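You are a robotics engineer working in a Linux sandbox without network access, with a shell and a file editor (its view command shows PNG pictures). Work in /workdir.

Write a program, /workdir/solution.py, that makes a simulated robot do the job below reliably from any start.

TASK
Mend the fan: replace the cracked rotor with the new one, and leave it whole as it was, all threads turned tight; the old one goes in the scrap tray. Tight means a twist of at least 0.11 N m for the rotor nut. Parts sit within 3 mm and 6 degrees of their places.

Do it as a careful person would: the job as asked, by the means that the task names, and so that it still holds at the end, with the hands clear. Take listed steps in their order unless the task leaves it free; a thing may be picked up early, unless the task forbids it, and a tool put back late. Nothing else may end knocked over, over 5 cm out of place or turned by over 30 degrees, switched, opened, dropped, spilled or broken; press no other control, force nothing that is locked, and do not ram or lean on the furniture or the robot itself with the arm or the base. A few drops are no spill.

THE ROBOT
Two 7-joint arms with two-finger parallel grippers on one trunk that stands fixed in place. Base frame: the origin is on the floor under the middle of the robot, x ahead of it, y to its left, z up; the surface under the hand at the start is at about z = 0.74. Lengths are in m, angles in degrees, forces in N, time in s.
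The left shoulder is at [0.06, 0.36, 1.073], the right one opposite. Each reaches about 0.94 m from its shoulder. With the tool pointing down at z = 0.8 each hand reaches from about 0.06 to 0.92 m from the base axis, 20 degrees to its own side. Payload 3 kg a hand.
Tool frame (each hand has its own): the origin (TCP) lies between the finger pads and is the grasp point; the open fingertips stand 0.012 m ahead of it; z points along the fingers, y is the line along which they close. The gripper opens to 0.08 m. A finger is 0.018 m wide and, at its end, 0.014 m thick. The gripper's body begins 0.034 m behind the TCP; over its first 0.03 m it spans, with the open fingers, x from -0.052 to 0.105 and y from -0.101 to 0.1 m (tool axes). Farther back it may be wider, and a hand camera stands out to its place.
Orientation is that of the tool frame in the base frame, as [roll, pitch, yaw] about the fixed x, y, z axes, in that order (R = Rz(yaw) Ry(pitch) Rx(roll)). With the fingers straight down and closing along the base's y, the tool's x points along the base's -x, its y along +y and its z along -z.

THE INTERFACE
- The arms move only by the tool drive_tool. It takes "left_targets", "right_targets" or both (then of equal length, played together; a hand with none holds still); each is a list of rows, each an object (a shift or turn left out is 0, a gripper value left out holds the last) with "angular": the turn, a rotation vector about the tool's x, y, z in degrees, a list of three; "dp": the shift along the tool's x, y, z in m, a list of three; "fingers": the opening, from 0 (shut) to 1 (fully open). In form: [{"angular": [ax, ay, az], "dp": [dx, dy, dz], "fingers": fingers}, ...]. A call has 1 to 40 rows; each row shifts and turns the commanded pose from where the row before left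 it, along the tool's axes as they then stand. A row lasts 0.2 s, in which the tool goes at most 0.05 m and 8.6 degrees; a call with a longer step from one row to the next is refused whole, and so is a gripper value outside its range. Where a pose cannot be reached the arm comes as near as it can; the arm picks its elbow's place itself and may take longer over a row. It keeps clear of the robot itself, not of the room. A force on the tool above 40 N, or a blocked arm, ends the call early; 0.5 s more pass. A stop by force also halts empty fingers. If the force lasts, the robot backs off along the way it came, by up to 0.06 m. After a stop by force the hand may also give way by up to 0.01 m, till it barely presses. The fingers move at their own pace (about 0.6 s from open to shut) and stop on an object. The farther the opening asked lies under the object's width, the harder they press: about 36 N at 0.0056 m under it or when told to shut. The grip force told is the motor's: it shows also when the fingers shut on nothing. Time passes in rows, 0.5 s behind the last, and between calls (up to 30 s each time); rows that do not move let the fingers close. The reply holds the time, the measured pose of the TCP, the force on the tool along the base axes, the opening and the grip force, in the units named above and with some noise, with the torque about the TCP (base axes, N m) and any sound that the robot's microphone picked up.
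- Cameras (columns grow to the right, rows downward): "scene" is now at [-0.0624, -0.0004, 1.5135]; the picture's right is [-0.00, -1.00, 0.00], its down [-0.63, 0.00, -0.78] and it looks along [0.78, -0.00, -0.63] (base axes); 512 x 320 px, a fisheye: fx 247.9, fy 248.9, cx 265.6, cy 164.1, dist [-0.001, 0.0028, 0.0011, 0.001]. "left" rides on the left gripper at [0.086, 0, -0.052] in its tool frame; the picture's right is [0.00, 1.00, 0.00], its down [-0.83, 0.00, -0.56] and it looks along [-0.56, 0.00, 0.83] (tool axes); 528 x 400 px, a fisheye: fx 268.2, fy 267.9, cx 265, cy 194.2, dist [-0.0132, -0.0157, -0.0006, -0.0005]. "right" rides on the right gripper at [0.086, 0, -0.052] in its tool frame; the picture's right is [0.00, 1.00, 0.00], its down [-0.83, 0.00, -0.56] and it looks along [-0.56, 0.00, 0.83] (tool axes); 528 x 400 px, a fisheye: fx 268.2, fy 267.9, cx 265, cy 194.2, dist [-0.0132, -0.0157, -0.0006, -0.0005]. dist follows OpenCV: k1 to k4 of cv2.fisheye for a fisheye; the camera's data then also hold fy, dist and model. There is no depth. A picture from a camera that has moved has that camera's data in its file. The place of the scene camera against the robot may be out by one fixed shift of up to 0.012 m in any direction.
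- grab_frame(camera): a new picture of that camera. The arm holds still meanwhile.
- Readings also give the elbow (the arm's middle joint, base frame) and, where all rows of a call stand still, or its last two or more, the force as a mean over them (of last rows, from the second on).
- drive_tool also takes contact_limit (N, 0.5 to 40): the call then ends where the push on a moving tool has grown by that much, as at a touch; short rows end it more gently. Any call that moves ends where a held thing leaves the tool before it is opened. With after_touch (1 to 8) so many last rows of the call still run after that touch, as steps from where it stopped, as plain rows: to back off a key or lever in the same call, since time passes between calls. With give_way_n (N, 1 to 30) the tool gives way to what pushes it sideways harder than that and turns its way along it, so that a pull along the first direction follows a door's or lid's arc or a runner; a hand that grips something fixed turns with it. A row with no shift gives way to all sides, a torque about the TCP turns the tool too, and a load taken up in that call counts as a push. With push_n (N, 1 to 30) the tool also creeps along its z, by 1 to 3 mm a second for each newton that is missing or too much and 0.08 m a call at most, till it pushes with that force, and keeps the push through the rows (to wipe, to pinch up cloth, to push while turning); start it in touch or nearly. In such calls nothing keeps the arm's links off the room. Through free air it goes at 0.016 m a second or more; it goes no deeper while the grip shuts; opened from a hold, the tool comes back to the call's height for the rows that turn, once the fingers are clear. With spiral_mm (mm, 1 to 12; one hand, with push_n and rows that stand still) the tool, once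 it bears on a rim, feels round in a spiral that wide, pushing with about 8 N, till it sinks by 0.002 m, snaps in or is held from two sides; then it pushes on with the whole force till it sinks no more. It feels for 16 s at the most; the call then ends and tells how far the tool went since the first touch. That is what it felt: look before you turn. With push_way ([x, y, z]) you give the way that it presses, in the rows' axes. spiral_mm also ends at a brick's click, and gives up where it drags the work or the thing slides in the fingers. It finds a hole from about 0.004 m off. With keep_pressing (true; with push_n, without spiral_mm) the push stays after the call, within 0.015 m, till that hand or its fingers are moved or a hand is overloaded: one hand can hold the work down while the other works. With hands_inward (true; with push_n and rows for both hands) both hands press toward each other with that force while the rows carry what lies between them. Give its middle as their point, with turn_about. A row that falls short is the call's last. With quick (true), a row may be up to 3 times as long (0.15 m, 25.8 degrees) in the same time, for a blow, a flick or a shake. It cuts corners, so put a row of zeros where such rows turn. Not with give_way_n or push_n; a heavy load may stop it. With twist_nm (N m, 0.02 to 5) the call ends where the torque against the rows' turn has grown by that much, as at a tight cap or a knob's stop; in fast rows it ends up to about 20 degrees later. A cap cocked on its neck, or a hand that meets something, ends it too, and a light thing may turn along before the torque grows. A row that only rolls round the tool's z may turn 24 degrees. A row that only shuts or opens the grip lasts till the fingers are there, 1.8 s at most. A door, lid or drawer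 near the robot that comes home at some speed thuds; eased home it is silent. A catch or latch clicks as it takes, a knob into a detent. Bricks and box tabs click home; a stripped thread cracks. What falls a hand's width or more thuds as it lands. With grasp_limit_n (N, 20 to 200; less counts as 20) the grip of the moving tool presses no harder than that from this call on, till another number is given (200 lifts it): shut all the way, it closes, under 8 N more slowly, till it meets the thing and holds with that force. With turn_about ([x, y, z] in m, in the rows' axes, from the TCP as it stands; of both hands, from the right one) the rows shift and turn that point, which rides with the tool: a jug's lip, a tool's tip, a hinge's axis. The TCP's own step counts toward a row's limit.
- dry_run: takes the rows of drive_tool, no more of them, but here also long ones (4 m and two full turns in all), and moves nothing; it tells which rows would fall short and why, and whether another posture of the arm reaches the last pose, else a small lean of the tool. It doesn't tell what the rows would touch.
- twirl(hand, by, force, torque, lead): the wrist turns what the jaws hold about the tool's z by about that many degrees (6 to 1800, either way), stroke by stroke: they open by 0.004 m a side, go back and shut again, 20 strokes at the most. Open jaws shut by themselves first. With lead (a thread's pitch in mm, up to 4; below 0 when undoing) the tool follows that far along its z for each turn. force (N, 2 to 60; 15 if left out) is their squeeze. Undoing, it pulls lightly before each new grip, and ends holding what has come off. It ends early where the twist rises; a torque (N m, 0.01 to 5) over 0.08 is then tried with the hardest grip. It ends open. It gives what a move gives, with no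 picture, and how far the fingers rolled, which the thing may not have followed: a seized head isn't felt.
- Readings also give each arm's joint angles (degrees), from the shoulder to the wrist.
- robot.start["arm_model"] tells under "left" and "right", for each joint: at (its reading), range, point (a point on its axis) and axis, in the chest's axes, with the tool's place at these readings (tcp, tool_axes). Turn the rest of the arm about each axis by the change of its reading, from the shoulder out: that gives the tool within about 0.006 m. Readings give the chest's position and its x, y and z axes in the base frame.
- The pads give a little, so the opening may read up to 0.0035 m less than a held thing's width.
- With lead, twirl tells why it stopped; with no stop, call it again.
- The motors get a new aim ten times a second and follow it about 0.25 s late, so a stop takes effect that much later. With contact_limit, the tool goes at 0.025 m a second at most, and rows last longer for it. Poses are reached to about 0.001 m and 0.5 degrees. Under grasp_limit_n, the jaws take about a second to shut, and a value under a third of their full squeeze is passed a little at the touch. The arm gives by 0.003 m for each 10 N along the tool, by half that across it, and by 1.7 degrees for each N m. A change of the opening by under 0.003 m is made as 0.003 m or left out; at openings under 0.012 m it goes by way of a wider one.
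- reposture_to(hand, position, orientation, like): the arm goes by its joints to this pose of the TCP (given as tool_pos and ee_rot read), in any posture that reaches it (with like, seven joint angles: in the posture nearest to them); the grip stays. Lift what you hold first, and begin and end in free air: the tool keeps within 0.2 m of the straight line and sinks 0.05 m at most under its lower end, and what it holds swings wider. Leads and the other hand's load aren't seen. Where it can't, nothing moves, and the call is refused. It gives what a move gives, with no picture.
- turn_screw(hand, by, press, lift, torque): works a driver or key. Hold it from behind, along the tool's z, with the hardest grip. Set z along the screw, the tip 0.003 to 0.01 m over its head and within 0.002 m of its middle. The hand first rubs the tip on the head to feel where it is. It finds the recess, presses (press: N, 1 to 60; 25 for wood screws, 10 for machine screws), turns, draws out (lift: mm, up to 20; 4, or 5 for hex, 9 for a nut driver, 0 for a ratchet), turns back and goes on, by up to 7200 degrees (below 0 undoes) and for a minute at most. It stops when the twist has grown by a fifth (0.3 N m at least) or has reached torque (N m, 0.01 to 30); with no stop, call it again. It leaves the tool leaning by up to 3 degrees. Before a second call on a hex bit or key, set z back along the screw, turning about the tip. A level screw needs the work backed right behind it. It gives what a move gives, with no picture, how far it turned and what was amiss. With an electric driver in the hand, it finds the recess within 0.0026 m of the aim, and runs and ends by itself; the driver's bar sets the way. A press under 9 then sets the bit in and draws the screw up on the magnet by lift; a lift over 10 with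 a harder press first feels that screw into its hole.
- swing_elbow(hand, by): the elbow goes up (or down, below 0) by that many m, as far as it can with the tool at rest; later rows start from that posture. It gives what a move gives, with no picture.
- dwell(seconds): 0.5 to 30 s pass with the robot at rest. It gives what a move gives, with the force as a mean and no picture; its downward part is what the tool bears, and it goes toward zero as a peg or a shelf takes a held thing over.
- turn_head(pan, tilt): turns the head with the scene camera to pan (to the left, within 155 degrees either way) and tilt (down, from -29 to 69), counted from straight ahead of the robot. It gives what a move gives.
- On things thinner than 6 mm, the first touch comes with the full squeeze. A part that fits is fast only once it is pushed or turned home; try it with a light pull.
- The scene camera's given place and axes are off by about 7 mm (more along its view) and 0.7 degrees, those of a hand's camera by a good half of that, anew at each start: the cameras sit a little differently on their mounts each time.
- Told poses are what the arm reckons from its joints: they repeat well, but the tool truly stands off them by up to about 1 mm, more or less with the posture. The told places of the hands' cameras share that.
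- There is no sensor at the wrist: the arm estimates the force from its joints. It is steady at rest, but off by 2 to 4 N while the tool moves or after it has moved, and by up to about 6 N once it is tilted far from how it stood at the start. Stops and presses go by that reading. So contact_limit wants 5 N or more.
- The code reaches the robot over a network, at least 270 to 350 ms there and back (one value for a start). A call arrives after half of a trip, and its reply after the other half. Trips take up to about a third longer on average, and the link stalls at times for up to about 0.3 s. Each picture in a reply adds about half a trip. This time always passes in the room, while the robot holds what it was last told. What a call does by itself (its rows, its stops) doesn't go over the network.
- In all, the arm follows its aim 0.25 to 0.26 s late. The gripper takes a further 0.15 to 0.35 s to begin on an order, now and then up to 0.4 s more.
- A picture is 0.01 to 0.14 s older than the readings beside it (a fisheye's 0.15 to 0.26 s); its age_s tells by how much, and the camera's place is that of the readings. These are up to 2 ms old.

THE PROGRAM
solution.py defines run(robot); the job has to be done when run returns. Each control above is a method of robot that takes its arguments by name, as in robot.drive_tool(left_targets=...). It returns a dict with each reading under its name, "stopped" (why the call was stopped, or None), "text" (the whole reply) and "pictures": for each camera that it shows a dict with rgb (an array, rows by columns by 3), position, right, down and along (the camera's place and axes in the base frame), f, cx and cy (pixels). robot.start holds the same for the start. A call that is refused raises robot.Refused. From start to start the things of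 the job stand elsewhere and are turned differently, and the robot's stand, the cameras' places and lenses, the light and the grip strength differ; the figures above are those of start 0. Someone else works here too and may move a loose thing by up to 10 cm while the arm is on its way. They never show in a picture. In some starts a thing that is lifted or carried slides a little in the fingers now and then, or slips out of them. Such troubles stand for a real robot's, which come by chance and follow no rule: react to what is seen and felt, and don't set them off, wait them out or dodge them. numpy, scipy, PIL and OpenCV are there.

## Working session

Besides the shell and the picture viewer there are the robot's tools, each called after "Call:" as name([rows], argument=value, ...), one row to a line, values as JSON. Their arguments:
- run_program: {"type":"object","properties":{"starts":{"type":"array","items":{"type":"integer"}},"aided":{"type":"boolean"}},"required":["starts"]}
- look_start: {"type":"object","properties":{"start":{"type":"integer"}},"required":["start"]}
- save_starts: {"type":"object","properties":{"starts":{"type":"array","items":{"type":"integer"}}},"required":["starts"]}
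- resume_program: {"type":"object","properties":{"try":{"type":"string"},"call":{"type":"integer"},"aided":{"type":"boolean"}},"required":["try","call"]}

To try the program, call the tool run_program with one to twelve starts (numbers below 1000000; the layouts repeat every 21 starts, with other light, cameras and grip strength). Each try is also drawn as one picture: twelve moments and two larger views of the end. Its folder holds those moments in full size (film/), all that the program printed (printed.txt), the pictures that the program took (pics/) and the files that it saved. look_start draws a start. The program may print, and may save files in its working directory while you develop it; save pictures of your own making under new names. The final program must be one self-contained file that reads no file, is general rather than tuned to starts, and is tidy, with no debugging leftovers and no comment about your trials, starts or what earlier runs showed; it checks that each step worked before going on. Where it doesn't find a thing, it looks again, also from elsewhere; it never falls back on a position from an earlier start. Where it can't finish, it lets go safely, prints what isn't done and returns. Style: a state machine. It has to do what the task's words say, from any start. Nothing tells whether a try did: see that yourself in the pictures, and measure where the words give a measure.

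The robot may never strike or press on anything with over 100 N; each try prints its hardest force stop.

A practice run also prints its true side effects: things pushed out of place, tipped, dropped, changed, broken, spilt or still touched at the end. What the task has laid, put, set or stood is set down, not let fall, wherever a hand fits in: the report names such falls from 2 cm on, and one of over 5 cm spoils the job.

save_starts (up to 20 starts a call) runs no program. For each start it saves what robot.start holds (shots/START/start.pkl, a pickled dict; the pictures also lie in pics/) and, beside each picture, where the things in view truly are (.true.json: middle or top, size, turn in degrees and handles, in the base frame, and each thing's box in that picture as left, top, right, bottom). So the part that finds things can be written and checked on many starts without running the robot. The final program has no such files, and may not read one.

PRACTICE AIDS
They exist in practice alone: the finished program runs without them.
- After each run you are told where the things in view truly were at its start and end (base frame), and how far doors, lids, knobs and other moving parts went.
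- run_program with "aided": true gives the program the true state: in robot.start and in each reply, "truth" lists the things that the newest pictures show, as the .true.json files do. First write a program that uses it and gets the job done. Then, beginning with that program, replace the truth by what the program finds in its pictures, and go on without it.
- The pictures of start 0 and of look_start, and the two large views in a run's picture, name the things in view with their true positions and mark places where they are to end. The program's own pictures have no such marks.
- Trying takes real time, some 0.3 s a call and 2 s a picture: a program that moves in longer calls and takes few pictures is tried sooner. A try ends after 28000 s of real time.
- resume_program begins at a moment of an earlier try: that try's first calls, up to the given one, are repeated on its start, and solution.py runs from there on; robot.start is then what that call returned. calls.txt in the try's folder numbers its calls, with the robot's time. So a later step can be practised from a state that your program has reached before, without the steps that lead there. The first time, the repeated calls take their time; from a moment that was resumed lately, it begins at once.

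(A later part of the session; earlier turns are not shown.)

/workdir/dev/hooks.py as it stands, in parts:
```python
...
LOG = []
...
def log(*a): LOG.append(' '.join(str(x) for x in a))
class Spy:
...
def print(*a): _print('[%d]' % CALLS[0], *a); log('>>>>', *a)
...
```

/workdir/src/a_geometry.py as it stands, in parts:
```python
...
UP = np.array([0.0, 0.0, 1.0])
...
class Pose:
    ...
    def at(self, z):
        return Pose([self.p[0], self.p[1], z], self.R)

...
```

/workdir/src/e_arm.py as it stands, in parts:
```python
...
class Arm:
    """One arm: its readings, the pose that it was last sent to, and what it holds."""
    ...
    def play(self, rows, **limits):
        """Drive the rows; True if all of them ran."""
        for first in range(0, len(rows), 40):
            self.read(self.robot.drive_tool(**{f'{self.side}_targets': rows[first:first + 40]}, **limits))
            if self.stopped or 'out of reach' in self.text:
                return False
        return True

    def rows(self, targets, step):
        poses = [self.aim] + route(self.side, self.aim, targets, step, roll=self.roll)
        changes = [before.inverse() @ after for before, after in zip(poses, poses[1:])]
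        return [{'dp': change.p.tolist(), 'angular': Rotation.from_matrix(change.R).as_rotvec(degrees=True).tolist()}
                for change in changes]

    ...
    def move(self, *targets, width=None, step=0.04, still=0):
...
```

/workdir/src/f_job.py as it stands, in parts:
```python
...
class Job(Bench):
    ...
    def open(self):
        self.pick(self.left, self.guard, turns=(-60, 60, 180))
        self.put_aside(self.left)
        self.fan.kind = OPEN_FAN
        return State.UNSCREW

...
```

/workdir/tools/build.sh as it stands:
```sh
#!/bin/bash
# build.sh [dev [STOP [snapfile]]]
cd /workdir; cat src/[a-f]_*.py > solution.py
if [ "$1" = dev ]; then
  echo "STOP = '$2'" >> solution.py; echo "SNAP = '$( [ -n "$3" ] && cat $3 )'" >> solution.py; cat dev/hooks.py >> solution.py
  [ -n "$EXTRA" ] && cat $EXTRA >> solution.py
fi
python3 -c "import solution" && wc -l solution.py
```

```bash
cd /workdir && grep -v '^      T' runs/015_start0/log.txt | sed -n '216,385p' | grep -v -e grab_frame -e 'travel.move' -e 'pick.settle' | cut -c1-200
```

```text
      spot new rotor True [ 0.5896 -0.0899  0.74  ] yaw 90.4 tilt 0.0 q 1.00
      spot new rotor True [ 0.5896 -0.0899  0.74  ] yaw 90.3 tilt 0.0 q 1.00
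      spot new rotor True [ 0.59   -0.0896  0.74  ] yaw 90.3 tilt 0.0 q 0.99
177 573.4 L mount.pick.move [0.5907,-0.0895,0.7897] [179.9,-0.1,165.2] [1.5,0.2,-0.4] Mz -0.01 o 0.059 g 0.0 
178 575.3 L pick.sink.feel [0.5905,-0.0897,0.7698] [179.9,-0.1,165.2] [-1.7,0.3,-0.4] Mz -0.01 o 0.059 g 0.2 
181 580.0 L pick.grasp.jaws [0.5897,-0.0898,0.769] [-179.8,-0.1,165.5] [1.1,0.1,-1.0] Mz -0.02 o 0.036 g 36.2 
182 581.6 L mount.pick.move [0.59,-0.0897,0.7888] [-179.8,-0.1,165.6] [-1.1,0.3,-0.3] Mz 0.03 o 0.036 g 35.8 
      hold new rotor [-1.1  0.9 28.2] d [-0.8  0.9 -0.8] [ 0.1 -0.9 -0.4] [0.709  0.1534 0.9156] yaw 151.8 tilt 0.8 q 0.84
185 588.2 L thread_on.settle.move [0.7092,0.1515,0.9216] [-179.7,-0.9,-133.6] [-0.2,-0.3,-1.6] Mz 0.03 o 0.036 g 36.1 
186 589.5 L thread_on.settle.move [0.7108,0.1499,0.9219] [-179.7,-0.9,-133.6] [-1.7,-1.1,-1.3] Mz -0.06 o 0.036 g 36.6 
187 590.8 L thread_on.settle.move [0.711,0.1508,0.9222] [-180.0,-1.3,-134.0] [-1.2,-0.5,-1.0] Mz 0.02 o 0.036 g 35.9 
188 596.4 L thread_on.sink.feel [0.7102,0.1496,0.8812] [-180.0,-1.3,-134.1] [0.0,-1.1,-0.1] Mz 0.01 o 0.036 g 36.2 TOUCH
189 597.7 L mount.release.jaws [0.7102,0.1496,0.8812] [-180.0,-1.3,-134.1] [0.2,-1.2,-0.4] Mz 0.01 o 0.0482 g 0.1 
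190 599.0 L mount.release.move [0.7105,0.1496,0.9114] [-180.0,-1.2,-134.1] [1.2,0.1,-0.6] Mz -0.16 o 0.0482 g 0.2 
      spot new rotor True [0.7095 0.1511 0.852 ] yaw 150.7 tilt 0.0 q 0.99
      fan True [0.7103 0.1515 0.74  ] yaw 0.5 tilt 0.0 q 0.85
==== STATE SCREW
      spot nut True [0.8088 0.4308 0.74  ] yaw -0.0 tilt 0.0 q 0.89
      spot nut True [0.8097 0.4314 0.74  ] yaw 1.0 tilt 0.0 q 0.87
197 612.0 L screw.pick.move [0.8096,0.4313,0.7758] [179.9,0.0,-180.0] [-1.8,0.8,-2.8] Mz -0.02 o 0.0511 g 0.1 
198 613.9 L pick.sink.feel [0.8096,0.4314,0.7561] [179.9,0.0,-180.0] [-2.4,-0.6,-0.7] Mz -0.04 o 0.0511 g 0.0 
201 619.0 L pick.grasp.jaws [0.8101,0.4313,0.7553] [179.9,0.0,-180.0] [-0.7,0.2,-2.3] Mz 0.02 o 0.0288 g 36.7 
202 620.8 L screw.pick.move [0.8104,0.4313,0.7749] [179.9,0.0,-180.0] [-1.8,-1.6,-1.9] Mz -0.05 o 0.0288 g 36.4 
      hold nut [ 0.6  0.4 14.4] d [ 0.1  0.4 -0.9] [ 0.2 -1.   0. ] [0.71   0.1524 0.9164] yaw -15.1 tilt 1.1 q 0.88
205 627.7 L thread_on.settle.move [0.7108,0.151,0.9078] [179.7,-0.5,163.9] [0.4,1.2,-0.8] Mz 0.01 o 0.0288 g 36.2 
206 629.1 L thread_on.settle.move [0.7107,0.151,0.909] [179.8,-1.0,163.9] [-0.6,0.1,-2.2] Mz 0.06 o 0.0288 g 35.5 
207 630.4 L thread_on.settle.move [0.7117,0.151,0.908] [179.3,-1.1,164.4] [0.0,-2.4,-1.5] Mz 0.0 o 0.0288 g 35.8 
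208 632.2 L thread_on.sink.feel [0.7109,0.1512,0.9031] [179.5,-1.1,164.4] [-0.5,1.1,-1.4] Mz 0.0 o 0.0288 g 36.2 TOUCH
209 633.4 L thread_on.sink.move [0.7109,0.1512,0.9031] [179.5,-1.1,164.4] [3.0,0.5,-2.5] Mz 0.0 o 0.0288 g 36.2 
210 635.1 L thread_on.sink.feel [0.7109,0.1512,0.9031] [179.5,-1.1,164.4] [0.0,1.1,-1.6] Mz 0.01 o 0.0288 g 36.3 TOUCH
211 678.9 L _run_code.screw.twirl [0.7108,0.1515,0.9] [-178.6,1.3,-16.2] [-1.0,-0.3,-0.6] Mz 0.01 o 0.045 g 0.0 fingers rolled: 720.0 | strokes: 5
      fan True [0.7098 0.1519 0.74  ] yaw 0.3 tilt 0.0 q 0.77
213 680.8 L centre_on_nut.settle.move [0.7095,0.1524,0.8998] [180.0,0.1,-16.3] [-0.8,-0.3,-2.2] Mz 0.01 o 0.045 g 0.1 
214 682.1 L centre_on_nut.settle.move [0.7093,0.1511,0.8998] [180.0,0.1,-16.2] [-0.3,-0.1,-2.7] Mz -0.01 o 0.045 g 0.0 
215 683.4 L centre_on_nut.settle.move [0.7104,0.1523,0.8998] [180.0,0.1,-16.2] [-0.8,0.1,-2.0] Mz 0.06 o 0.045 g 0.0 
      nut 0.004561670838382881 [0.7098 0.152  0.8846] yaw 0.3 tilt 0.0 q 0.58
216 748.0 L _run_code.screw.twirl [0.7108,0.1517,0.8956] [-179.7,0.6,-56.1] [1.3,0.3,-1.3] Mz 0.07 o 0.045 g 0.1 fingers rolled: 940.0 | strokes: 6
      fan True [0.7095 0.1523 0.74  ] yaw 0.0 tilt 0.0 q 0.85
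218 750.0 L centre_on_nut.settle.move [0.71,0.1524,0.897] [179.9,0.0,-56.1] [-0.2,0.0,-0.8] Mz 0.2 o 0.045 g 0.0 
      nut 0.0016157000978702651 [0.7097 0.1524 0.8816] yaw 0.0 tilt 0.0 q 0.62
219 799.5 L _run_code.screw.twirl [0.7108,0.1508,0.8952] [-179.8,0.4,46.4] [-0.8,0.3,-3.0] Mz 0.01 o 0.0446 g 0.0 fingers rolled: 492.0 | strokes: 5 | stopped: the twist at the wrist rose to the torqu
      fan True [0.7106 0.1515 0.74  ] yaw -0.3 tilt 0.0 q 0.87
221 801.4 L centre_on_nut.settle.move [0.7111,0.152,0.8952] [179.8,0.0,46.4] [-1.3,0.7,-0.4] Mz -0.09 o 0.0446 g 0.1 
222 802.7 L centre_on_nut.settle.move [0.7101,0.1518,0.8963] [179.8,0.0,46.4] [-0.6,0.9,-0.2] Mz -0.13 o 0.0446 g 0.1 
223 804.0 L centre_on_nut.settle.move [0.7111,0.1511,0.8951] [-179.4,0.0,46.4] [-0.6,-0.2,-1.1] Mz 0.02 o 0.0446 g 0.2 
      nut 6.170909782454714e-05 [0.7105 0.1515 0.8801] yaw -0.3 tilt 0.0 q 0.84
224 806.0 L screw.tighten.jaws [0.7111,0.1511,0.8952] [-179.5,0.0,46.5] [-0.8,0.4,-0.8] Mz 0.08 o 0.0284 g 36.5 
225 807.5 L screw.tighten.move [0.7111,0.1511,0.8952] [-179.8,0.0,45.7] [-1.0,0.3,-2.3] Mz 0.15 o 0.0284 g 36.5 
226 809.1 L screw.tighten.move [0.7111,0.1511,0.8952] [-179.9,0.0,44.3] [-0.7,-0.4,-1.5] Mz 0.14 o 0.0284 g 36.1 
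227 810.5 L screw.tighten.move [0.7111,0.1511,0.8952] [-179.9,0.0,43.5] [-1.5,0.3,-2.1] Mz 0.14 o 0.0284 g 35.9 
228 812.0 L screw.tighten.move [0.711,0.1511,0.8952] [-180.0,0.0,42.3] [-1.7,1.0,-0.7] Mz 0.03 o 0.0284 g 36.0 
229 813.5 L screw.tighten.move [0.7112,0.1512,0.8952] [180.0,0.0,41.4] [-0.3,0.4,-0.6] Mz 0.44 o 0.0284 g 35.6 
230 815.0 L screw.tighten.move [0.7113,0.1512,0.8952] [-179.8,-0.1,40.1] [1.2,0.5,-0.4] Mz 0.32 o 0.0284 g 36.5 
231 816.5 L screw.tighten.jaws [0.7101,0.1509,0.8952] [-179.6,0.2,39.4] [0.3,0.2,-1.1] Mz -0.21 o 0.0457 g 0.1 
232 817.9 L _run_code.screw.move [0.7106,0.1512,0.9256] [-179.7,0.2,39.4] [-0.4,0.4,-2.5] Mz -0.02 o 0.0457 g 0.1 
==== STATE CLOSE
      spot fan True [0.7105 0.1516 0.74  ] yaw -0.5 tilt 0.0 q 0.80
      spot guard True [0.6482 0.6295 0.74  ] yaw 74.4 tilt 0.0 q 0.98
      spot guard True [0.6492 0.63   0.74  ] yaw 74.3 tilt 0.0 q 0.86
239 833.2 L close.pick.move [0.6494,0.6302,0.8093] [179.8,0.2,-165.5] [-0.9,-0.3,0.6] Mz 0.05 o 0.0626 g 0.1 
240 835.2 L pick.sink.feel [0.6503,0.6301,0.7897] [179.8,0.2,-165.5] [0.3,1.1,-0.8] Mz 0.07 o 0.0626 g 0.0 
243 839.9 L pick.grasp.jaws [0.6487,0.6301,0.7879] [-179.9,-0.1,-165.5] [-0.2,-1.2,-1.8] Mz -0.03 o 0.0407 g 36.1 
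244 841.6 L close.pick.move [0.6492,0.6302,0.8084] [-179.9,-0.1,-165.5] [0.9,-0.9,-1.5] Mz -0.19 o 0.0407 g 35.8 
      hold guard [-0.  -0.2 47.9] d [ 0.5 -0.2  0. ] [-0.  -0.2 -0.1] [0.7096 0.1516 0.9201] yaw -0.3 tilt 0.5 q 0.86
247 849.0 L thread_on.settle.move [0.7105,0.1525,0.9464] [-179.6,-0.1,119.4] [0.2,-1.0,-3.2] Mz 0.09 o 0.0407 g 35.9 
248 850.4 L thread_on.settle.move [0.7109,0.151,0.9457] [-179.8,-0.5,119.4] [0.1,1.2,-1.5] Mz 0.03 o 0.0407 g 35.8 
249 851.7 L thread_on.settle.move [0.711,0.1511,0.9462] [179.9,-0.4,119.8] [0.8,-0.4,-0.8] Mz -0.02 o 0.0407 g 35.8 
250 855.5 L thread_on.sink.feel [0.7116,0.1511,0.9255] [179.9,-0.4,119.8] [0.3,-1.6,-1.4] Mz 0.09 o 0.0407 g 35.4 TOUCH
251 856.7 L close.release.jaws [0.7116,0.1511,0.9256] [179.9,-0.4,119.8] [0.7,-1.4,-0.8] Mz 0.1 o 0.0526 g 0.1 
252 858.2 L close.release.move [0.7105,0.1513,0.9555] [179.9,-0.3,119.8] [-1.2,0.3,-1.5] Mz -0.06 o 0.0526 g 0.0 
==== STATE CLIP
      spot fan True [0.7106 0.1511 0.74  ] yaw -0.7 tilt 0.0 q 0.89
      spot clip True [0.7303 0.4297 0.74  ] yaw -0.1 tilt 0.0 q 0.75
      spot clip True [0.731  0.4302 0.74  ] yaw 0.1 tilt 0.0 q 0.98
259 870.2 L clip.pick.move [0.7313,0.43,0.7748] [179.8,0.1,179.6] [-0.1,-1.5,-1.0] Mz -0.02 o 0.0374 g 0.1 
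260 872.1 L pick.sink.feel [0.7307,0.4304,0.7542] [179.8,0.1,179.6] [-0.8,0.0,-1.7] Mz -0.1 o 0.0374 g 0.0 
263 876.2 L pick.grasp.jaws [0.7312,0.4304,0.7542] [179.8,0.0,-179.9] [0.2,0.2,-1.0] Mz -0.07 o 0.0151 g 35.8 
264 877.9 L clip.pick.move [0.7315,0.4303,0.7743] [179.8,0.0,-179.9] [0.8,-0.1,-1.1] Mz -0.04 o 0.0151 g 36.1 
      hold clip [ 0.9  0.2 14. ] d [ 0.6  0.2 -0.2] [ 0.1 -0.3  0. ] [0.6116 0.1521 0.9206] yaw -12.8 tilt 0.4 q 0.95
267 884.8 L thread_on.settle.move [0.6135,0.1518,0.9125] [179.9,-0.5,167.3] [-0.3,0.3,-1.1] Mz 0.06 o 0.0151 g 36.9 
268 886.1 L thread_on.settle.move [0.6129,0.1516,0.9121] [179.8,0.0,167.3] [-0.7,-1.1,-1.5] Mz 0.03 o 0.0151 g 35.7 
269 888.4 L thread_on.sink.feel [0.6126,0.1517,0.904] [179.8,0.0,167.3] [0.1,-0.2,-1.1] Mz 0.05 o 0.0151 g 36.0 TOUCH
270 889.5 L thread_on.sink.move [0.6128,0.1517,0.9044] [179.8,0.0,167.3] [0.1,-0.2,-1.0] Mz 0.05 o 0.0151 g 35.7 
271 891.1 L thread_on.sink.feel [0.6127,0.1517,0.9042] [179.8,0.0,167.3] [0.3,-0.1,-2.1] Mz -0.03 o 0.0151 g 36.3 TOUCH
272 893.6 L clip.thread_on.move [0.6129,0.1511,0.9345] [179.8,0.0,167.3] [0.5,-0.1,-1.2] Mz -0.03 o 0.0151 g 36.0 
      hold clip [ 1.1  0.2 14.1] d [ 0.2 -0.   0.2] [-0.  -0.2 -0. ] [0.6119 0.1516 0.9204] yaw -12.8 tilt 0.5 q 0.95
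274 895.9 L thread_on.settle.move [0.6143,0.1507,0.9124] [179.8,0.0,167.3] [-0.9,0.3,-1.3] Mz -0.01 o 0.0151 g 36.6 
275 897.2 L thread_on.settle.move [0.6131,0.1519,0.9116] [179.4,-0.6,167.3] [-0.1,-0.9,0.4] Mz -0.03 o 0.0151 g 36.1 
276 898.6 L thread_on.settle.move [0.6138,0.1513,0.9124] [179.8,-0.8,167.6] [-1.5,1.1,-1.7] Mz -0.05 o 0.0151 g 35.8 
277 900.8 L thread_on.sink.feel [0.6143,0.1516,0.9054] [179.8,-0.8,167.6] [1.2,-1.7,-0.1] Mz -0.01 o 0.0151 g 35.7 TOUCH
278 901.9 L thread_on.sink.move [0.6145,0.152,0.9058] [179.8,-0.9,167.6] [-2.3,-2.5,0.5] Mz -0.02 o 0.0151 g 36.0 
279 903.6 L thread_on.sink.feel [0.6144,0.1523,0.9057] [179.8,-0.9,167.7] [0.9,-0.9,-0.2] Mz 0.02 o 0.0151 g 36.1 TOUCH
280 906.2 L clip.thread_on.move [0.614,0.1523,0.9341] [179.7,-0.4,167.6] [-1.2,-0.1,-2.9] Mz -0.15 o 0.0151 g 36.3 
      hold clip [ 1.1  0.4 14.2] d [0.1 0.2 0. ] [ 0.1 -0.1  0. ] [0.6129 0.153  0.92  ] yaw -12.5 tilt 0.3 q 0.95
282 908.5 L thread_on.settle.move [0.613,0.1532,0.9118] [179.7,-0.4,167.6] [0.1,-1.4,-2.7] Mz -0.02 o 0.0151 g 36.1 
283 909.8 L thread_on.settle.move [0.6132,0.1521,0.9118] [179.3,-1.0,167.1] [-0.7,-1.0,-1.6] Mz 0.0 o 0.0151 g 36.1 
284 911.0 L thread_on.settle.move [0.6131,0.1532,0.9129] [179.7,-0.3,167.6] [-0.4,-1.3,-0.5] Mz -0.07 o 0.0151 g 35.6 
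285 913.3 L thread_on.sink.feel [0.6129,0.153,0.9046] [179.7,-0.4,167.6] [-0.8,-0.2,-0.2] Mz 0.01 o 0.0151 g 35.5 TOUCH
286 914.5 L thread_on.sink.move [0.6131,0.1529,0.9047] [179.7,-0.4,167.6] [-0.9,-0.4,-0.2] Mz 0.0 o 0.0151 g 36.6 
287 916.1 L thread_on.sink.feel [0.6129,0.1527,0.9045] [179.7,-0.4,167.6] [-0.9,0.0,0.3] Mz -0.01 o 0.0151 g 36.4 TOUCH
288 918.6 L clip.thread_on.move [0.6124,0.1525,0.9338] [179.8,-0.8,167.1] [-0.7,0.4,-0.1] Mz -0.11 o 0.0151 g 35.9 
      hold clip [ 0.9  0.6 14.2] d [-0.2  0.2  0. ] [ 0.1 -0.2  0. ] [0.6115 0.1534 0.9196] yaw -13.0 tilt 0.3 q 1.00
290 920.9 L thread_on.settle.move [0.6114,0.1516,0.9117] [179.8,-0.8,167.1] [-0.3,-0.3,0.4] Mz -0.05 o 0.0151 g 35.9 
291 922.2 L thread_on.settle.move [0.6119,0.1513,0.9124] [179.3,-0.9,167.6] [-0.6,-0.5,-2.5] Mz -0.04 o 0.0151 g 36.3 
292 924.7 L thread_on.sink.feel [0.6124,0.1513,0.9039] [179.3,-0.9,167.6] [-2.7,0.9,-0.9] Mz -0.09 o 0.0151 g 35.4 TOUCH
293 925.8 L thread_on.sink.move [0.6125,0.1512,0.904] [179.3,-0.9,167.6] [-2.6,0.8,-0.9] Mz -0.09 o 0.0151 g 35.8 
294 927.8 L thread_on.sink.feel [0.6122,0.1517,0.8963] [179.3,-0.9,167.6] [-0.8,1.1,1.7] Mz 0.0 o 0.0151 g 35.1 
295 929.1 L clip.press_home.move [0.6123,0.1517,0.8961] [179.3,-0.8,167.6] [-2.4,1.8,6.3] Mz 0.0 o 0.0151 g 36.1 
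296 930.4 L clip.press_home.move [0.6124,0.1518,0.896] [179.3,-0.7,167.6] [-4.1,2.6,10.6] Mz 0.0 o 0.0151 g 35.9 
297 931.7 L clip.press_home.move [0.6124,0.1518,0.8959] [179.3,-0.7,167.6] [-5.8,3.1,14.7] Mz 0.0 o 0.0151 g 36.1 
298 933.0 L clip.press_home.move [0.6123,0.1515,0.8948] [179.3,-0.6,167.6] [-5.7,1.8,14.1] Mz 0.01 o 0.0151 g 36.0 heard: snap
299 934.3 L clip.press_home.move [0.6123,0.1515,0.8947] [179.3,-0.4,167.6] [-6.9,2.3,18.5] Mz -0.02 o 0.0151 g 35.5 
300 935.6 L clip.press_home.move [0.6126,0.1516,0.894] [179.3,-0.5,167.6] [-8.2,2.4,22.1] Mz 0.03 o 0.0151 g 36.8 
301 936.9 L clip.press_home.move [0.6129,0.1516,0.8931] [179.4,-0.4,167.6] [-8.6,3.7,23.6] Mz 0.05 o 0.0151 g 36.1 
302 938.2 L clip.press_home.move [0.6129,0.1516,0.893] [179.5,-0.3,167.6] [-8.3,4.5,28.6] Mz 0.02 o 0.0151 g 35.6 
303 940.1 L clip.press_home.move [0.6129,0.1516,0.8932] [179.4,-0.9,167.7] [0.1,-1.0,-0.3] Mz -0.05 o 0.0151 g 35.8 heard: pop
304 941.6 L press_home.release.jaws [0.6129,0.1516,0.8931] [179.2,-1.2,167.7] [-0.5,-1.8,-0.8] Mz -0.04 o 0.0259 g 0.0 heard: snap
305 942.9 L press_home.release.move [0.6126,0.1517,0.9234] [179.2,-1.2,167.7] [-0.7,-0.2,-2.2] Mz -0.01 o 0.0259 g 0.1 
>>>> no click
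      spot fan True [0.7108 0.151  0.74  ] yaw -0.5 tilt 0.0 q 0.84
      spot clip True [0.6498 0.4298 0.74  ] yaw -0.2 tilt 0.0 q 0.69
```

```bash
cd /workdir && awk '/^30[5-9] |^3[1-9][0-9] |^4[0-9][0-9] /{p=1} p' runs/015_start0/log.txt | grep -v -e grab_frame -e 'pick.settle' -e 'pick.travel' | sed 's/^      T.*/&/' | awk '/^      T/{n=split($0,a,";"); s=""; for(i=1;i<=n;i++) if (a[i] ~ /clip|fan/) s=s a[i] ";"; print "   T" substr(s,1,230); next} {print substr($0,1,170)}' | head -130
```

```text
305 942.9 L press_home.release.move [0.6126,0.1517,0.9234] [179.2,-1.2,167.7] [-0.7,-0.2,-2.2] Mz -0.01 o 0.0259 g 0.1 
>>>> no click
306 945.3 L look_at.travel.move [0.6869,0.1584,1.0004] [179.5,-0.3,162.7] [-0.7,-1.5,-1.4] Mz 0.03 o 0.0799 g 0.1 
   T fan guard [0.7,0.15,0.901] -90.0 0; uard clip [0.612,0.151,0.89] -118.0 0; uard clip [0.735,0.51,0.749] -15.0 0; uard clip [0.651,0.43,0.749] -30.0 0;  desk fan [0.701,0.151,0.816] -90.0 0;
      spot fan True [0.7108 0.151  0.74  ] yaw -0.5 tilt 0.0 q 0.84
308 949.1 L look_at.travel.move [0.6252,0.4261,1.0018] [179.6,-0.2,-173.3] [0.4,-0.8,-1.3] Mz -0.01 o 0.0799 g 0.1 
   T fan guard [0.7,0.15,0.901] -90.0 0; uard clip [0.612,0.151,0.89] -118.0 0; uard clip [0.735,0.51,0.749] -15.0 0; uard clip [0.651,0.43,0.749] -30.0 0;  desk fan [0.701,0.151,0.816] -90.0 0;
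      spot clip True [0.6498 0.4298 0.74  ] yaw -0.2 tilt 0.0 q 0.69
   T fan guard [0.7,0.15,0.901] -90.0 0; uard clip [0.612,0.151,0.89] -118.0 0; uard clip [0.735,0.51,0.749] -15.0 0; uard clip [0.651,0.43,0.749] -30.0 0;  desk fan [0.701,0.151,0.816] -90.0 0;
      spot clip True [0.6502 0.4308 0.74  ] yaw 0.0 tilt 0.0 q 0.95
312 954.7 L clip.pick.move [0.6498,0.4306,0.7748] [179.8,0.2,-165.4] [-1.7,-0.9,-2.0] Mz 0.0 o 0.0364 g 0.0 
313 956.7 L pick.sink.feel [0.65,0.4303,0.7544] [179.8,0.2,-165.4] [-0.1,-1.7,-0.7] Mz 0.01 o 0.0364 g 0.0 
317 962.1 L pick.grasp.jaws [0.651,0.4308,0.7536] [179.9,-0.1,-165.2] [0.2,-0.4,-1.4] Mz -0.03 o 0.0151 g 35.7 
318 963.8 L clip.pick.move [0.6512,0.4312,0.7729] [179.9,-0.1,-165.2] [-1.6,-0.2,-2.3] Mz -0.08 o 0.0151 g 35.9 
319 970.1 L thread_on.travel.move [0.7594,0.2353,0.9329] [180.0,-0.2,59.6] [0.7,-1.3,-1.0] Mz -0.03 o 0.0151 g 36.2 
   T fan guard [0.7,0.15,0.901] -90.0 0; uard clip [0.612,0.151,0.89] -118.0 0; uard clip [0.735,0.51,0.749] -15.0 0; uard clip [0.759,0.235,0.928] -165.0 0;  desk fan [0.701,0.151,0.816] -90.0 0;
      hold clip [ 0.7 -0.2 13.1] d [-0.1 -0.2 -0.5] [-0.1  0.2 -0. ] [0.7596 0.236  0.9198] yaw -135.2 tilt 0.3 q 0.90
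321 972.5 L thread_on.settle.move [0.7598,0.2352,0.9109] [180.0,-0.2,59.6] [0.0,-0.7,-0.7] Mz -0.05 o 0.0151 g 36.3 
322 974.0 L thread_on.settle.move [0.7606,0.2353,0.9107] [-179.8,0.5,59.1] [0.0,-0.4,-0.5] Mz -0.03 o 0.0151 g 36.1 
323 975.3 L thread_on.settle.move [0.7609,0.2353,0.9112] [179.7,0.3,59.6] [-0.4,0.2,-1.8] Mz -0.11 o 0.0151 g 35.6 
324 977.6 L thread_on.sink.feel [0.7613,0.236,0.9036] [179.8,0.2,59.6] [-0.2,-0.1,-1.5] Mz -0.08 o 0.0151 g 36.2 TOUCH
325 978.7 L thread_on.sink.move [0.7623,0.2366,0.9037] [179.7,0.3,59.6] [0.6,-0.9,-1.5] Mz -0.05 o 0.0151 g 35.8 
326 980.2 L thread_on.sink.feel [0.7622,0.2368,0.9032] [179.8,0.3,59.6] [0.3,-0.6,-1.2] Mz -0.11 o 0.0151 g 35.7 TOUCH
327 982.7 L clip.thread_on.move [0.7613,0.2356,0.9334] [-179.6,0.0,59.6] [-0.5,0.4,-2.0] Mz -0.08 o 0.0151 g 36.3 
   T fan guard [0.7,0.15,0.901] -90.0 0; uard clip [0.612,0.151,0.89] -118.0 0; uard clip [0.735,0.51,0.749] -15.0 0; uard clip [0.761,0.235,0.929] -165.0 1;  desk fan [0.701,0.151,0.816] -90.0 0;
      hold clip [ 0.5 -0.4 13.4] d [-0.2 -0.2  0.2] [-0.1 -0.  -0. ] [0.7611 0.2362 0.92  ] yaw -135.2 tilt 0.3 q 1.00
329 985.1 L thread_on.settle.move [0.7626,0.2357,0.911] [-179.6,0.0,59.6] [0.8,-1.7,-0.6] Mz -0.09 o 0.0151 g 35.7 
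330 986.4 L thread_on.settle.move [0.7626,0.2356,0.9111] [-179.6,0.0,59.6] [1.0,-1.8,-0.4] Mz -0.09 o 0.0151 g 36.3 
331 987.6 L thread_on.settle.move [0.7614,0.2355,0.9122] [179.9,-0.2,59.1] [0.7,-0.1,-0.5] Mz 0.1 o 0.0151 g 35.7 
332 990.0 L thread_on.sink.feel [0.7616,0.2357,0.9038] [179.9,-0.2,59.1] [-1.6,-0.5,-0.5] Mz 0.05 o 0.0151 g 36.2 TOUCH
333 991.1 L thread_on.sink.move [0.7616,0.2356,0.9039] [179.9,-0.2,59.1] [-1.7,-0.5,-0.5] Mz 0.05 o 0.0151 g 35.9 
334 992.7 L thread_on.sink.feel [0.7616,0.2356,0.9038] [179.9,-0.2,59.1] [-1.5,-0.9,-0.9] Mz 0.0 o 0.0151 g 35.9 TOUCH
335 995.2 L clip.thread_on.move [0.7625,0.2354,0.933] [-179.9,0.5,59.6] [-0.4,-1.1,-2.8] Mz -0.06 o 0.0151 g 35.9 
   T fan guard [0.7,0.15,0.901] -90.0 0; uard clip [0.612,0.152,0.89] -118.0 0; uard clip [0.735,0.51,0.749] -15.0 0; uard clip [0.762,0.235,0.928] -165.0 0;  desk fan [0.701,0.151,0.816] -90.0 0;
      hold clip [ 0.5 -0.5 13.2] d [ 0.1 -0.1 -0.2] [-0.1 -0.1 -0. ] [0.7622 0.2361 0.9198] yaw -135.2 tilt 0.5 q 1.00
337 997.7 L thread_on.settle.move [0.7614,0.2364,0.9111] [-179.9,0.5,59.6] [-1.6,0.0,-0.3] Mz -0.04 o 0.0151 g 36.4 
338 999.0 L thread_on.settle.move [0.7615,0.2363,0.9111] [-179.7,0.0,59.6] [-0.7,-0.4,-0.2] Mz -0.11 o 0.0151 g 35.9 
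339 1001.9 L thread_on.sink.feel [0.7616,0.2364,0.8956] [-179.7,0.0,59.6] [-0.9,0.2,0.9] Mz 0.05 o 0.0151 g 35.8 TOUCH
340 1003.2 L clip.press_home.move [0.7619,0.2363,0.8955] [-179.7,0.0,59.6] [-1.5,0.6,4.1] Mz 0.05 o 0.0151 g 35.6 
341 1004.5 L clip.press_home.move [0.762,0.2364,0.8955] [-179.8,0.0,59.6] [-2.7,1.1,7.1] Mz 0.03 o 0.0151 g 36.1 
342 1005.8 L clip.press_home.move [0.762,0.2364,0.8954] [-179.9,-0.1,59.6] [-1.1,0.9,10.1] Mz 0.03 o 0.0151 g 35.8 
343 1007.0 L clip.press_home.move [0.762,0.2364,0.8953] [-180.0,-0.1,59.6] [-2.3,1.3,13.4] Mz 0.03 o 0.0151 g 36.0 
344 1008.4 L clip.press_home.move [0.7617,0.2366,0.8944] [-180.0,-0.1,59.7] [-5.3,1.3,13.7] Mz 0.07 o 0.0151 g 35.7 heard: snap
345 1009.7 L clip.press_home.move [0.7622,0.2366,0.8944] [-180.0,-0.2,59.7] [-6.4,3.1,18.1] Mz 0.07 o 0.0151 g 35.9 
346 1011.0 L clip.press_home.move [0.7625,0.2367,0.8941] [-180.0,-0.2,59.7] [-6.1,3.2,20.5] Mz 0.07 o 0.0151 g 36.1 
347 1012.2 L clip.press_home.move [0.763,0.2365,0.8932] [179.9,-0.3,59.7] [-5.0,3.4,22.1] Mz 0.04 o 0.0155 g 35.5 
348 1013.6 L clip.press_home.move [0.7632,0.2365,0.8931] [179.8,-0.4,59.7] [-5.1,3.4,24.9] Mz 0.02 o 0.0151 g 35.3 
349 1014.9 L clip.press_home.move [0.7636,0.2366,0.8929] [179.7,-0.6,59.6] [-5.1,3.0,26.6] Mz 0.01 o 0.0151 g 36.1 
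350 1017.0 L clip.press_home.move [0.7628,0.2369,0.8932] [-180.0,-0.4,59.8] [5.1,0.4,-1.6] Mz 0.08 o 0.0151 g 36.4 
351 1019.0 L press_home.release.jaws [0.7627,0.2369,0.8931] [179.8,-0.4,59.7] [1.5,-1.0,-2.1] Mz 0.04 o 0.0263 g 0.1 
352 1020.4 L press_home.release.move [0.7613,0.2357,0.9228] [-179.8,-0.1,59.7] [0.6,-1.2,-2.0] Mz -0.2 o 0.0263 g 0.0 
>>>> no click
353 1024.9 L look_at.travel.move [0.6865,0.1583,0.999] [179.8,0.1,162.1] [0.5,-0.8,-0.9] Mz 0.01 o 0.0799 g 0.0 
   T fan guard [0.698,0.153,0.901] -92.0 0; uard clip [0.61,0.157,0.89] -120.0 0; uard clip [0.735,0.51,0.749] -15.0 0; uard clip [0.763,0.236,0.89] -165.0 0;  desk fan [0.699,0.153,0.816] -93.0 0;
      spot fan True [0.7088 0.1531 0.74  ] yaw -2.7 tilt 0.0 q 0.86
355 1029.3 L look_at.travel.move [0.7091,0.5047,1.0] [180.0,0.1,-167.7] [0.4,0.3,-0.5] Mz 0.0 o 0.0799 g 0.0 
   T fan guard [0.698,0.153,0.901] -92.0 0; uard clip [0.61,0.157,0.89] -120.0 0; uard clip [0.735,0.51,0.749] -15.0 0; uard clip [0.763,0.236,0.89] -165.0 0;  desk fan [0.699,0.153,0.816] -93.0 0;
      spot clip True [0.733 0.511 0.74 ] yaw 0.1 tilt 0.0 q 0.88
   T fan guard [0.698,0.153,0.901] -92.0 0; uard clip [0.61,0.157,0.89] -120.0 0; uard clip [0.735,0.51,0.749] -15.0 0; uard clip [0.763,0.236,0.89] -165.0 0;  desk fan [0.699,0.153,0.816] -93.0 0;
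      spot clip True [0.7338 0.5116 0.74  ] yaw 0.1 tilt 0.0 q 0.98
359 1034.7 L clip.pick.move [0.7336,0.5118,0.7736] [179.9,-0.3,-165.3] [-0.7,-0.7,-0.6] Mz -0.08 o 0.0364 g 0.1 
360 1036.7 L pick.sink.feel [0.7339,0.5123,0.7535] [179.9,-0.3,-165.3] [0.1,1.0,-2.1] Mz -0.1 o 0.0364 g 0.0 
364 1042.2 L pick.grasp.jaws [0.7337,0.5122,0.7544] [179.9,-0.3,-164.8] [-0.1,-1.2,-2.4] Mz -0.15 o 0.0151 g 35.9 
365 1043.9 L clip.pick.move [0.7333,0.5123,0.7743] [179.9,-0.3,-164.8] [0.2,-0.4,-1.1] Mz -0.17 o 0.0151 g 35.9 
366 1049.2 L thread_on.travel.move [0.7537,0.0643,0.9329] [-179.9,-0.6,129.5] [-1.0,-1.6,-2.1] Mz -0.02 o 0.0151 g 35.8 
   T fan guard [0.698,0.153,0.901] -92.0 0; uard clip [0.61,0.157,0.89] -120.0 0; uard clip [0.754,0.064,0.928] -82.0 1; uard clip [0.763,0.236,0.89] -165.0 0;  desk fan [0.699,0.153,0.816] -93.0 0;
      hold clip [ 0.7 -0.1 14. ] d [ 0.7 -0.1 -0.4] [-0.  -0.3 -0. ] [0.7531 0.0649 0.9189] yaw -65.6 tilt 0.2 q 1.00
368 1051.5 L thread_on.settle.move [0.7548,0.0646,0.9109] [-179.9,-0.6,129.5] [-0.4,-0.4,-2.0] Mz -0.08 o 0.0151 g 36.4 
369 1052.8 L thread_on.settle.move [0.7539,0.0638,0.9114] [179.8,-1.0,129.0] [-0.3,-0.5,-0.7] Mz -0.08 o 0.0151 g 35.6 
370 1054.1 L thread_on.settle.move [0.7551,0.065,0.9118] [-179.9,-0.6,129.5] [-1.1,0.1,-0.5] Mz 0.02 o 0.0151 g 36.1 
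371 1056.6 L thread_on.sink.feel [0.7554,0.0649,0.9046] [-179.9,-0.6,129.5] [-0.2,-0.6,-1.8] Mz -0.1 o 0.0151 g 36.1 TOUCH
372 1057.7 L thread_on.sink.move [0.7564,0.0651,0.9051] [-179.9,-0.5,129.5] [-0.6,0.9,-0.1] Mz -0.12 o 0.0151 g 35.6 
373 1059.5 L thread_on.sink.feel [0.7561,0.0651,0.9048] [-179.9,-0.6,129.5] [0.5,-0.1,-1.0] Mz -0.18 o 0.0151 g 35.7 TOUCH
374 1062.0 L clip.thread_on.move [0.7552,0.065,0.9341] [-179.9,-0.6,129.5] [0.4,-1.2,-2.0] Mz -0.05 o 0.0151 g 35.9 
   T fan guard [0.698,0.154,0.901] -93.0 0; uard clip [0.61,0.157,0.89] -120.0 0; uard clip [0.756,0.064,0.929] -82.0 1; uard clip [0.763,0.236,0.89] -165.0 0;  desk fan [0.699,0.153,0.816] -93.0 0;
      hold clip [ 0.5 -0.1 14. ] d [-0.2 -0.   0. ] [-0.  -0.1 -0. ] [0.7547 0.0654 0.9201] yaw -65.6 tilt 0.2 q 1.00
376 1064.3 L thread_on.settle.move [0.7563,0.0657,0.9127] [-179.9,-0.6,129.5] [1.2,-0.8,-0.3] Mz 0.01 o 0.0151 g 35.6 
377 1065.7 L thread_on.settle.move [0.7553,0.0645,0.9113] [-179.9,-0.6,129.5] [0.6,-0.4,0.0] Mz 0.05 o 0.0151 g 36.1 
378 1067.0 L thread_on.settle.move [0.7563,0.0656,0.9123] [-179.9,-0.6,129.0] [0.6,0.3,-1.3] Mz 0.11 o 0.0151 g 36.4 
379 1069.5 L thread_on.sink.feel [0.7555,0.0653,0.9042] [179.9,-0.7,129.0] [-0.6,-0.8,-1.7] Mz -0.01 o 0.0151 g 36.3 TOUCH
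380 1070.7 L thread_on.sink.move [0.7547,0.0654,0.9041] [179.9,-0.7,129.0] [-0.4,-1.6,-2.4] Mz -0.01 o 0.0151 g 36.5 
381 1072.3 L thread_on.sink.feel [0.7551,0.0652,0.904] [179.9,-0.7,129.0] [-0.9,-0.5,-2.6] Mz 0.02 o 0.0151 g 35.4 TOUCH
382 1074.8 L clip.thread_on.move [0.7551,0.0646,0.9343] [179.9,-0.7,129.0] [0.3,-0.7,-0.8] Mz 0.01 o 0.0151 g 35.8 
   T fan guard [0.698,0.154,0.901] -93.0 0; uard clip [0.61,0.157,0.89] -120.0 0; uard clip [0.755,0.064,0.929] -82.0 1; uard clip [0.762,0.236,0.89] -165.0 0;  desk fan [0.699,0.153,0.816] -92.0 0;
      hold clip [ 0.8 -0.1 14.4] d [ 0.3 -0.   0.4] [-0.  0. -0.] [0.7544 0.0653 0.9199] yaw -66.1 tilt 0.1 q 1.00
384 1077.2 L thread_on.settle.move [0.7545,0.0649,0.9122] [179.6,-0.6,129.3] [-0.2,0.5,-2.4] Mz -0.05 o 0.0151 g 36.3 
385 1078.5 L thread_on.settle.move [0.7544,0.0664,0.9125] [179.6,-0.6,129.3] [-0.2,0.1,-2.5] Mz -0.13 o 0.0151 g 35.9 
386 1079.7 L thread_on.settle.move [0.7553,0.0657,0.9122] [-179.6,-0.6,129.3] [-0.8,0.0,-1.2] Mz -0.09 o 0.0151 g 36.1 
387 1082.5 L thread_on.sink.feel [0.7552,0.0655,0.8963] [-179.7,-0.5,129.3] [-0.5,0.4,0.3] Mz -0.13 o 0.0151 g 36.5 
388 1083.7 L clip.press_home.move [0.7554,0.0655,0.8962] [-179.7,-0.5,129.3] [-1.2,0.9,3.9] Mz -0.12 o 0.0151 g 35.7 
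389 1085.0 L clip.press_home.move [0.7556,0.0655,0.8962] [-179.7,-0.4,129.3] [-2.5,1.4,5.6] Mz -0.12 o 0.0151 g 35.5 
390 1086.3 L clip.press_home.move [0.7556,0.0655,0.8961] [-179.9,-0.3,129.3] [-2.2,1.6,9.9] Mz -0.12 o 0.0151 g 36.1 
391 1087.6 L clip.press_home.move [0.7556,0.0654,0.896] [-179.9,-0.2,129.3] [-2.6,1.8,11.2] Mz -0.12 o 0.0151 g 36.1 
392 1088.9 L clip.press_home.move [0.7554,0.0648,0.8957] [-179.9,-0.1,129.3] [-3.8,0.4,14.8] Mz -0.13 o 0.0151 g 36.2 
393 1090.2 L clip.press_home.move [0.7558,0.0646,0.8956] [-179.9,0.0,129.3] [-3.8,-0.4,17.2] Mz -0.15 o 0.0151 g 36.2 
394 1091.4 L clip.press_home.move [0.7558,0.064,0.8943] [-180.0,0.0,129.3] [-4.0,-0.1,18.9] Mz -0.05 o 0.0151 g 35.6 heard: snap
395 1092.8 L clip.press_home.move [0.7563,0.0636,0.8941] [180.0,0.2,129.3] [-4.7,-1.4,22.1] Mz -0.07 o 0.0151 g 35.6 
396 1094.1 L clip.press_home.move [0.7565,0.0632,0.8937] [179.9,0.2,129.2] [-4.1,-1.7,23.0] Mz -0.05 o 0.0151 g 36.4 
397 1095.4 L clip.press_home.move [0.7568,0.0628,0.8925] [179.8,0.2,129.3] [-1.5,-2.3,25.9] Mz 0.05 o 0.0151 g 35.8 
398 1097.6 L clip.press_home.move [0.7564,0.0656,0.8932] [-179.9,-0.3,129.3] [3.0,0.1,-0.3] Mz 0.13 o 0.0151 g 35.7 
399 1099.3 L press_home.release.jaws [0.7562,0.0657,0.893] [-179.9,-0.5,129.3] [-0.8,0.3,-1.0] Mz 0.13 o 0.0259 g 0.2 
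400 1100.5 L press_home.release.move [0.7552,0.0655,0.9224] [-179.5,-0.8,129.3] [-1.4,-0.5,-1.1] Mz 0.04 o 0.0259 g 0.0 
>>>> no click
401 1103.5 L look_at.travel.move [0.6842,0.1605,1.0007] [179.9,0.2,162.2] [-0.1,0.4,-1.8] Mz 0.05 o 0.0799 g 0.1 
   T fan guard [0.695,0.15,0.901] -90.0 0; uard clip [0.607,0.149,0.89] -117.0 0; uard clip [0.756,0.065,0.89] -80.0 0; uard clip [0.755,0.236,0.89] -162.0 0;  desk fan [0.696,0.15,0.816] -90.0 0;
      spot fan True [0.7056 0.1511 0.74  ] yaw 0.1 tilt 0.0 q 0.86
==== STATE SCRAP
403 1107.2 L look_at.travel.move [0.5643,0.3504,1.0016] [179.9,0.0,179.0] [-0.3,-1.6,-1.2] Mz 0.02 o 0.0799 g 0.0 
   T fan guard [0.695,0.15,0.901] -90.0 0; uard clip [0.607,0.149,0.89] -117.0 0; uard clip [0.756,0.065,0.89] -80.0 0; uard clip [0.755,0.236,0.89] -162.0 0;  desk fan [0.696,0.15,0.816] -90.0 0;
      spot cracked rotor True [0.5892 0.3497 0.74  ] yaw 44.1 tilt 0.0 q 0.97
   T fan guard [0.695,0.15,0.901] -90.0 0; uard clip [0.607,0.149,0.89] -117.0 0; uard clip [0.756,0.065,0.89] -80.0 0; uard clip [0.755,0.236,0.89] -162.0 0;  desk fan [0.696,0.15,0.816] -90.0 0;
      spot cracked rotor True [0.5896 0.3503 0.74  ] yaw 44.1 tilt 0.0 q 0.91
407 1112.7 L ferry.pick.move [0.5901,0.3499,0.7884] [179.9,-0.2,179.2] [-2.7,-0.2,0.5] Mz 0.11 o 0.059 g 0.1 
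408 1114.6 L pick.sink.feel [0.5899,0.3496,0.769] [179.9,-0.2,179.2] [-1.5,-1.0,-0.2] Mz -0.04 o 0.059 g 0.1 
412 1120.9 L pick.grasp.jaws [0.5892,0.3507,0.7689] [179.8,-0.2,179.2] [-0.3,0.1,2.0] Mz -0.15 o 0.036 g 36.2 
413 1122.6 L ferry.pick.move [0.5895,0.3506,0.788] [179.9,-0.3,179.2] [-0.7,0.0,-2.7] Mz 0.02 o 0.036 g 36.3 
414 1128.2 L park.travel.move [0.5918,-0.0906,0.801] [-179.9,-0.4,165.6] [-0.1,-0.8,-1.4] Mz -0.08 o 0.036 g 35.4 
   T fan guard [0.695,0.15,0.901] -90.0 0; uard clip [0.607,0.149,0.89] -117.0 0; uard clip [0.756,0.065,0.89] -80.0 0; uard clip [0.755,0.236,0.89] -162.0 0;  desk fan [0.696,0.15,0.816] -90.0 0;
      hold cracked rotor [-0.1  0.1 28.9] d [ 0.3  0.1 -0. ] [ 0.2  0.6 -0.1] [ 0.5918 -0.0905  0.7721] yaw 30.6 tilt 1.0 q 0.79
416 1130.2 L park.set_down.move [0.5912,-0.0902,0.7789] [180.0,0.1,165.7] [-0.5,-0.9,-0.9] Mz 0.04 o 0.036 g 35.7 
417 1133.2 L set_down.sink.feel [0.5919,-0.0907,0.7687] [179.8,0.2,165.7] [1.2,-0.9,-1.7] Mz 0.05 o 0.036 g 35.6 TOUCH
418 1134.7 L set_down.release.jaws [0.5918,-0.0908,0.7687] [179.8,0.2,165.7] [1.1,-0.9,-1.6] Mz 0.05 o 0.0482 g 0.0 
419 1136.0 L set_down.release.move [0.5911,-0.0901,0.7988] [179.8,0.3,165.7] [-0.9,0.3,-1.6] Mz -0.02 o 0.0482 g 0.1 
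420 1141.0 L use.travel.move [0.4999,0.4207,1.039] [180.0,-0.4,-179.5] [-1.1,-1.0,-2.0] Mz -0.1 o 0.0482 g 0.1 
421 1144.4 R look_at.travel.move [0.57,-0.1002,0.9995] [-179.4,-0.2,-153.4] [-0.7,-1.3,-1.2] Mz 0.0 o 0.0799 g 0.2 
   T fan guard [0.695,0.15,0.901] -90.0 0; uard clip [0.607,0.149,0.89] -117.0 0; uard clip [0.756,0.065,0.89] -80.0 0;  desk fan [0.696,0.15,0.816] -90.0 0;
      spot cracked rotor True [ 0.5926 -0.0899  0.74  ] yaw 30.8 tilt 0.0 q 0.94
423 1148.9 R look_at.travel.move [0.576,-0.0701,0.9791] [-179.7,0.5,131.8] [-0.1,-0.7,-0.5] Mz 0.1 o 0.0799 g 0.0 
   T fan guard [0.695,0.15,0.901] -90.0 0; uard clip [0.607,0.149,0.89] -117.0 0; uard clip [0.756,0.065,0.89] -80.0 0;  desk fan [0.696,0.15,0.816] -90.0 0;
425 1153.3 R look_at.travel.move [0.5724,-0.1037,1.0289] [-179.5,-0.1,-143.3] [-0.3,1.5,-1.2] Mz -0.13 o 0.0799 g 0.1 
```

```bash
cd /workdir && grep -n -E '^ *26[6-9]' runs/015_start0/calls.txt | cut -c1-200; ls dev; cat > dev/x1.py <<'EOF'

def run(robot):
    spy = Spy(robot)
    arm = Arm(spy, 'left')
    try:
        top = arm.pose
        def back(dx, dy):
            arm.aim = arm.pose
            arm.move(arm.aim.at(top.p[2]), step=0.003)
            arm.move(top + [dx, dy, 0], step=0.003)
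        for dx, dy in ((0.0012, 0), (0, -0.0012)):
            log('--- plain', dx, dy)
            back(dx, dy)
            arm.move(arm.aim.at(0.904), step=0.003)
            for _ in range(5):
                arm.move(arm.aim + UP * -0.0015, step=0.001)
                if arm.force[2] > 11: break
        for dx, dy in ((0.0012, 0), (0, -0.0012), (-0.0012, 0.0012)):
            log('--- give way', dx, dy)
            back(dx, dy)
            arm.play(arm.rows([arm.aim.at(0.896)], 0.001), give_way_n=1.5)
        for dx, dy in ((0.0012, 0), (0, -0.002), (-0.002, 0.002)):
            log('--- spiral', dx, dy)
            back(dx, dy)
            arm.move(arm.aim.at(0.908), step=0.003)
            arm.play([{}] * 10, push_n=8, spiral_mm=3)
            log(arm.text)
    except Exception: print(traceback.format_exc()[-900:])
    open('log.txt', 'w').write('\n'.join(LOG) + '\n')
EOF
EXTRA=dev/x1.py tools/build.sh dev
```

```text
266:266 883.0 s grab_frame
267:267 884.8 s drive_tool
268:268 886.1 s drive_tool
269:269 888.4 s drive_tool
arm.py
b_shapes_param.py
base.py
e1.py
e10.py
e11.py
e2.py
e3.py
e4.py
e5.py
e6.py
e7.py
e8.py
e9.py
hooks.py
kin.py
1297 solution.py
```

Call:
resume_program(try="015_start0", call=268, aided=true)

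```text
start 0: the program ran to its end; ended at 958 s after 37 calls; force stops 0; side effects: fn clip0 is still touched; picture: runs/016_start0/film.png
truly, at the start (base frame, m): new rotor middle [0.751, -0.03, 0.754], turned 89.0 degrees; front fan guard middle [0.699, 0.15, 0.901], turned -90.0 degrees; rotor nut middle [0.71, 0.15, 0.891], turned -90.0 degrees; guard clip middle [0.611, 0.15, 0.89], turned -90.0 degrees; guard clip middle [0.76, 0.064, 0.89], turned -90.0 degrees; guard clip middle [0.76, 0.236, 0.89], turned -90.0 degrees; cracked rotor middle [0.71, 0.143, 0.866], turned -90.0 degrees; scrap tray top [0.805, -0.25, 0.744], turned -90.0 degrees; scrap tray middle [0.805, -0.25, 0.752], turned -90.0 degrees; little desk fan middle [0.699, 0.15, 0.816], turned -90.0 degrees
truly, at the end (base frame, m): new rotor middle [0.703, 0.154, 0.866], turned 149.0 degrees; front fan guard middle [0.697, 0.151, 0.901], turned -91.0 degrees; rotor nut middle [0.71, 0.151, 0.891], turned -76.0 degrees; guard clip middle [0.612, 0.153, 0.893], turned -120.0 degrees; guard clip middle [0.735, 0.51, 0.749], turned -15.0 degrees; guard clip middle [0.651, 0.43, 0.749], turned -30.0 degrees; cracked rotor middle [0.592, 0.342, 0.754], turned -76.0 degrees; scrap tray top [0.805, -0.25, 0.744], turned -90.0 degrees; little desk fan middle [0.699, 0.151, 0.816], turned -91.0 degrees
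```

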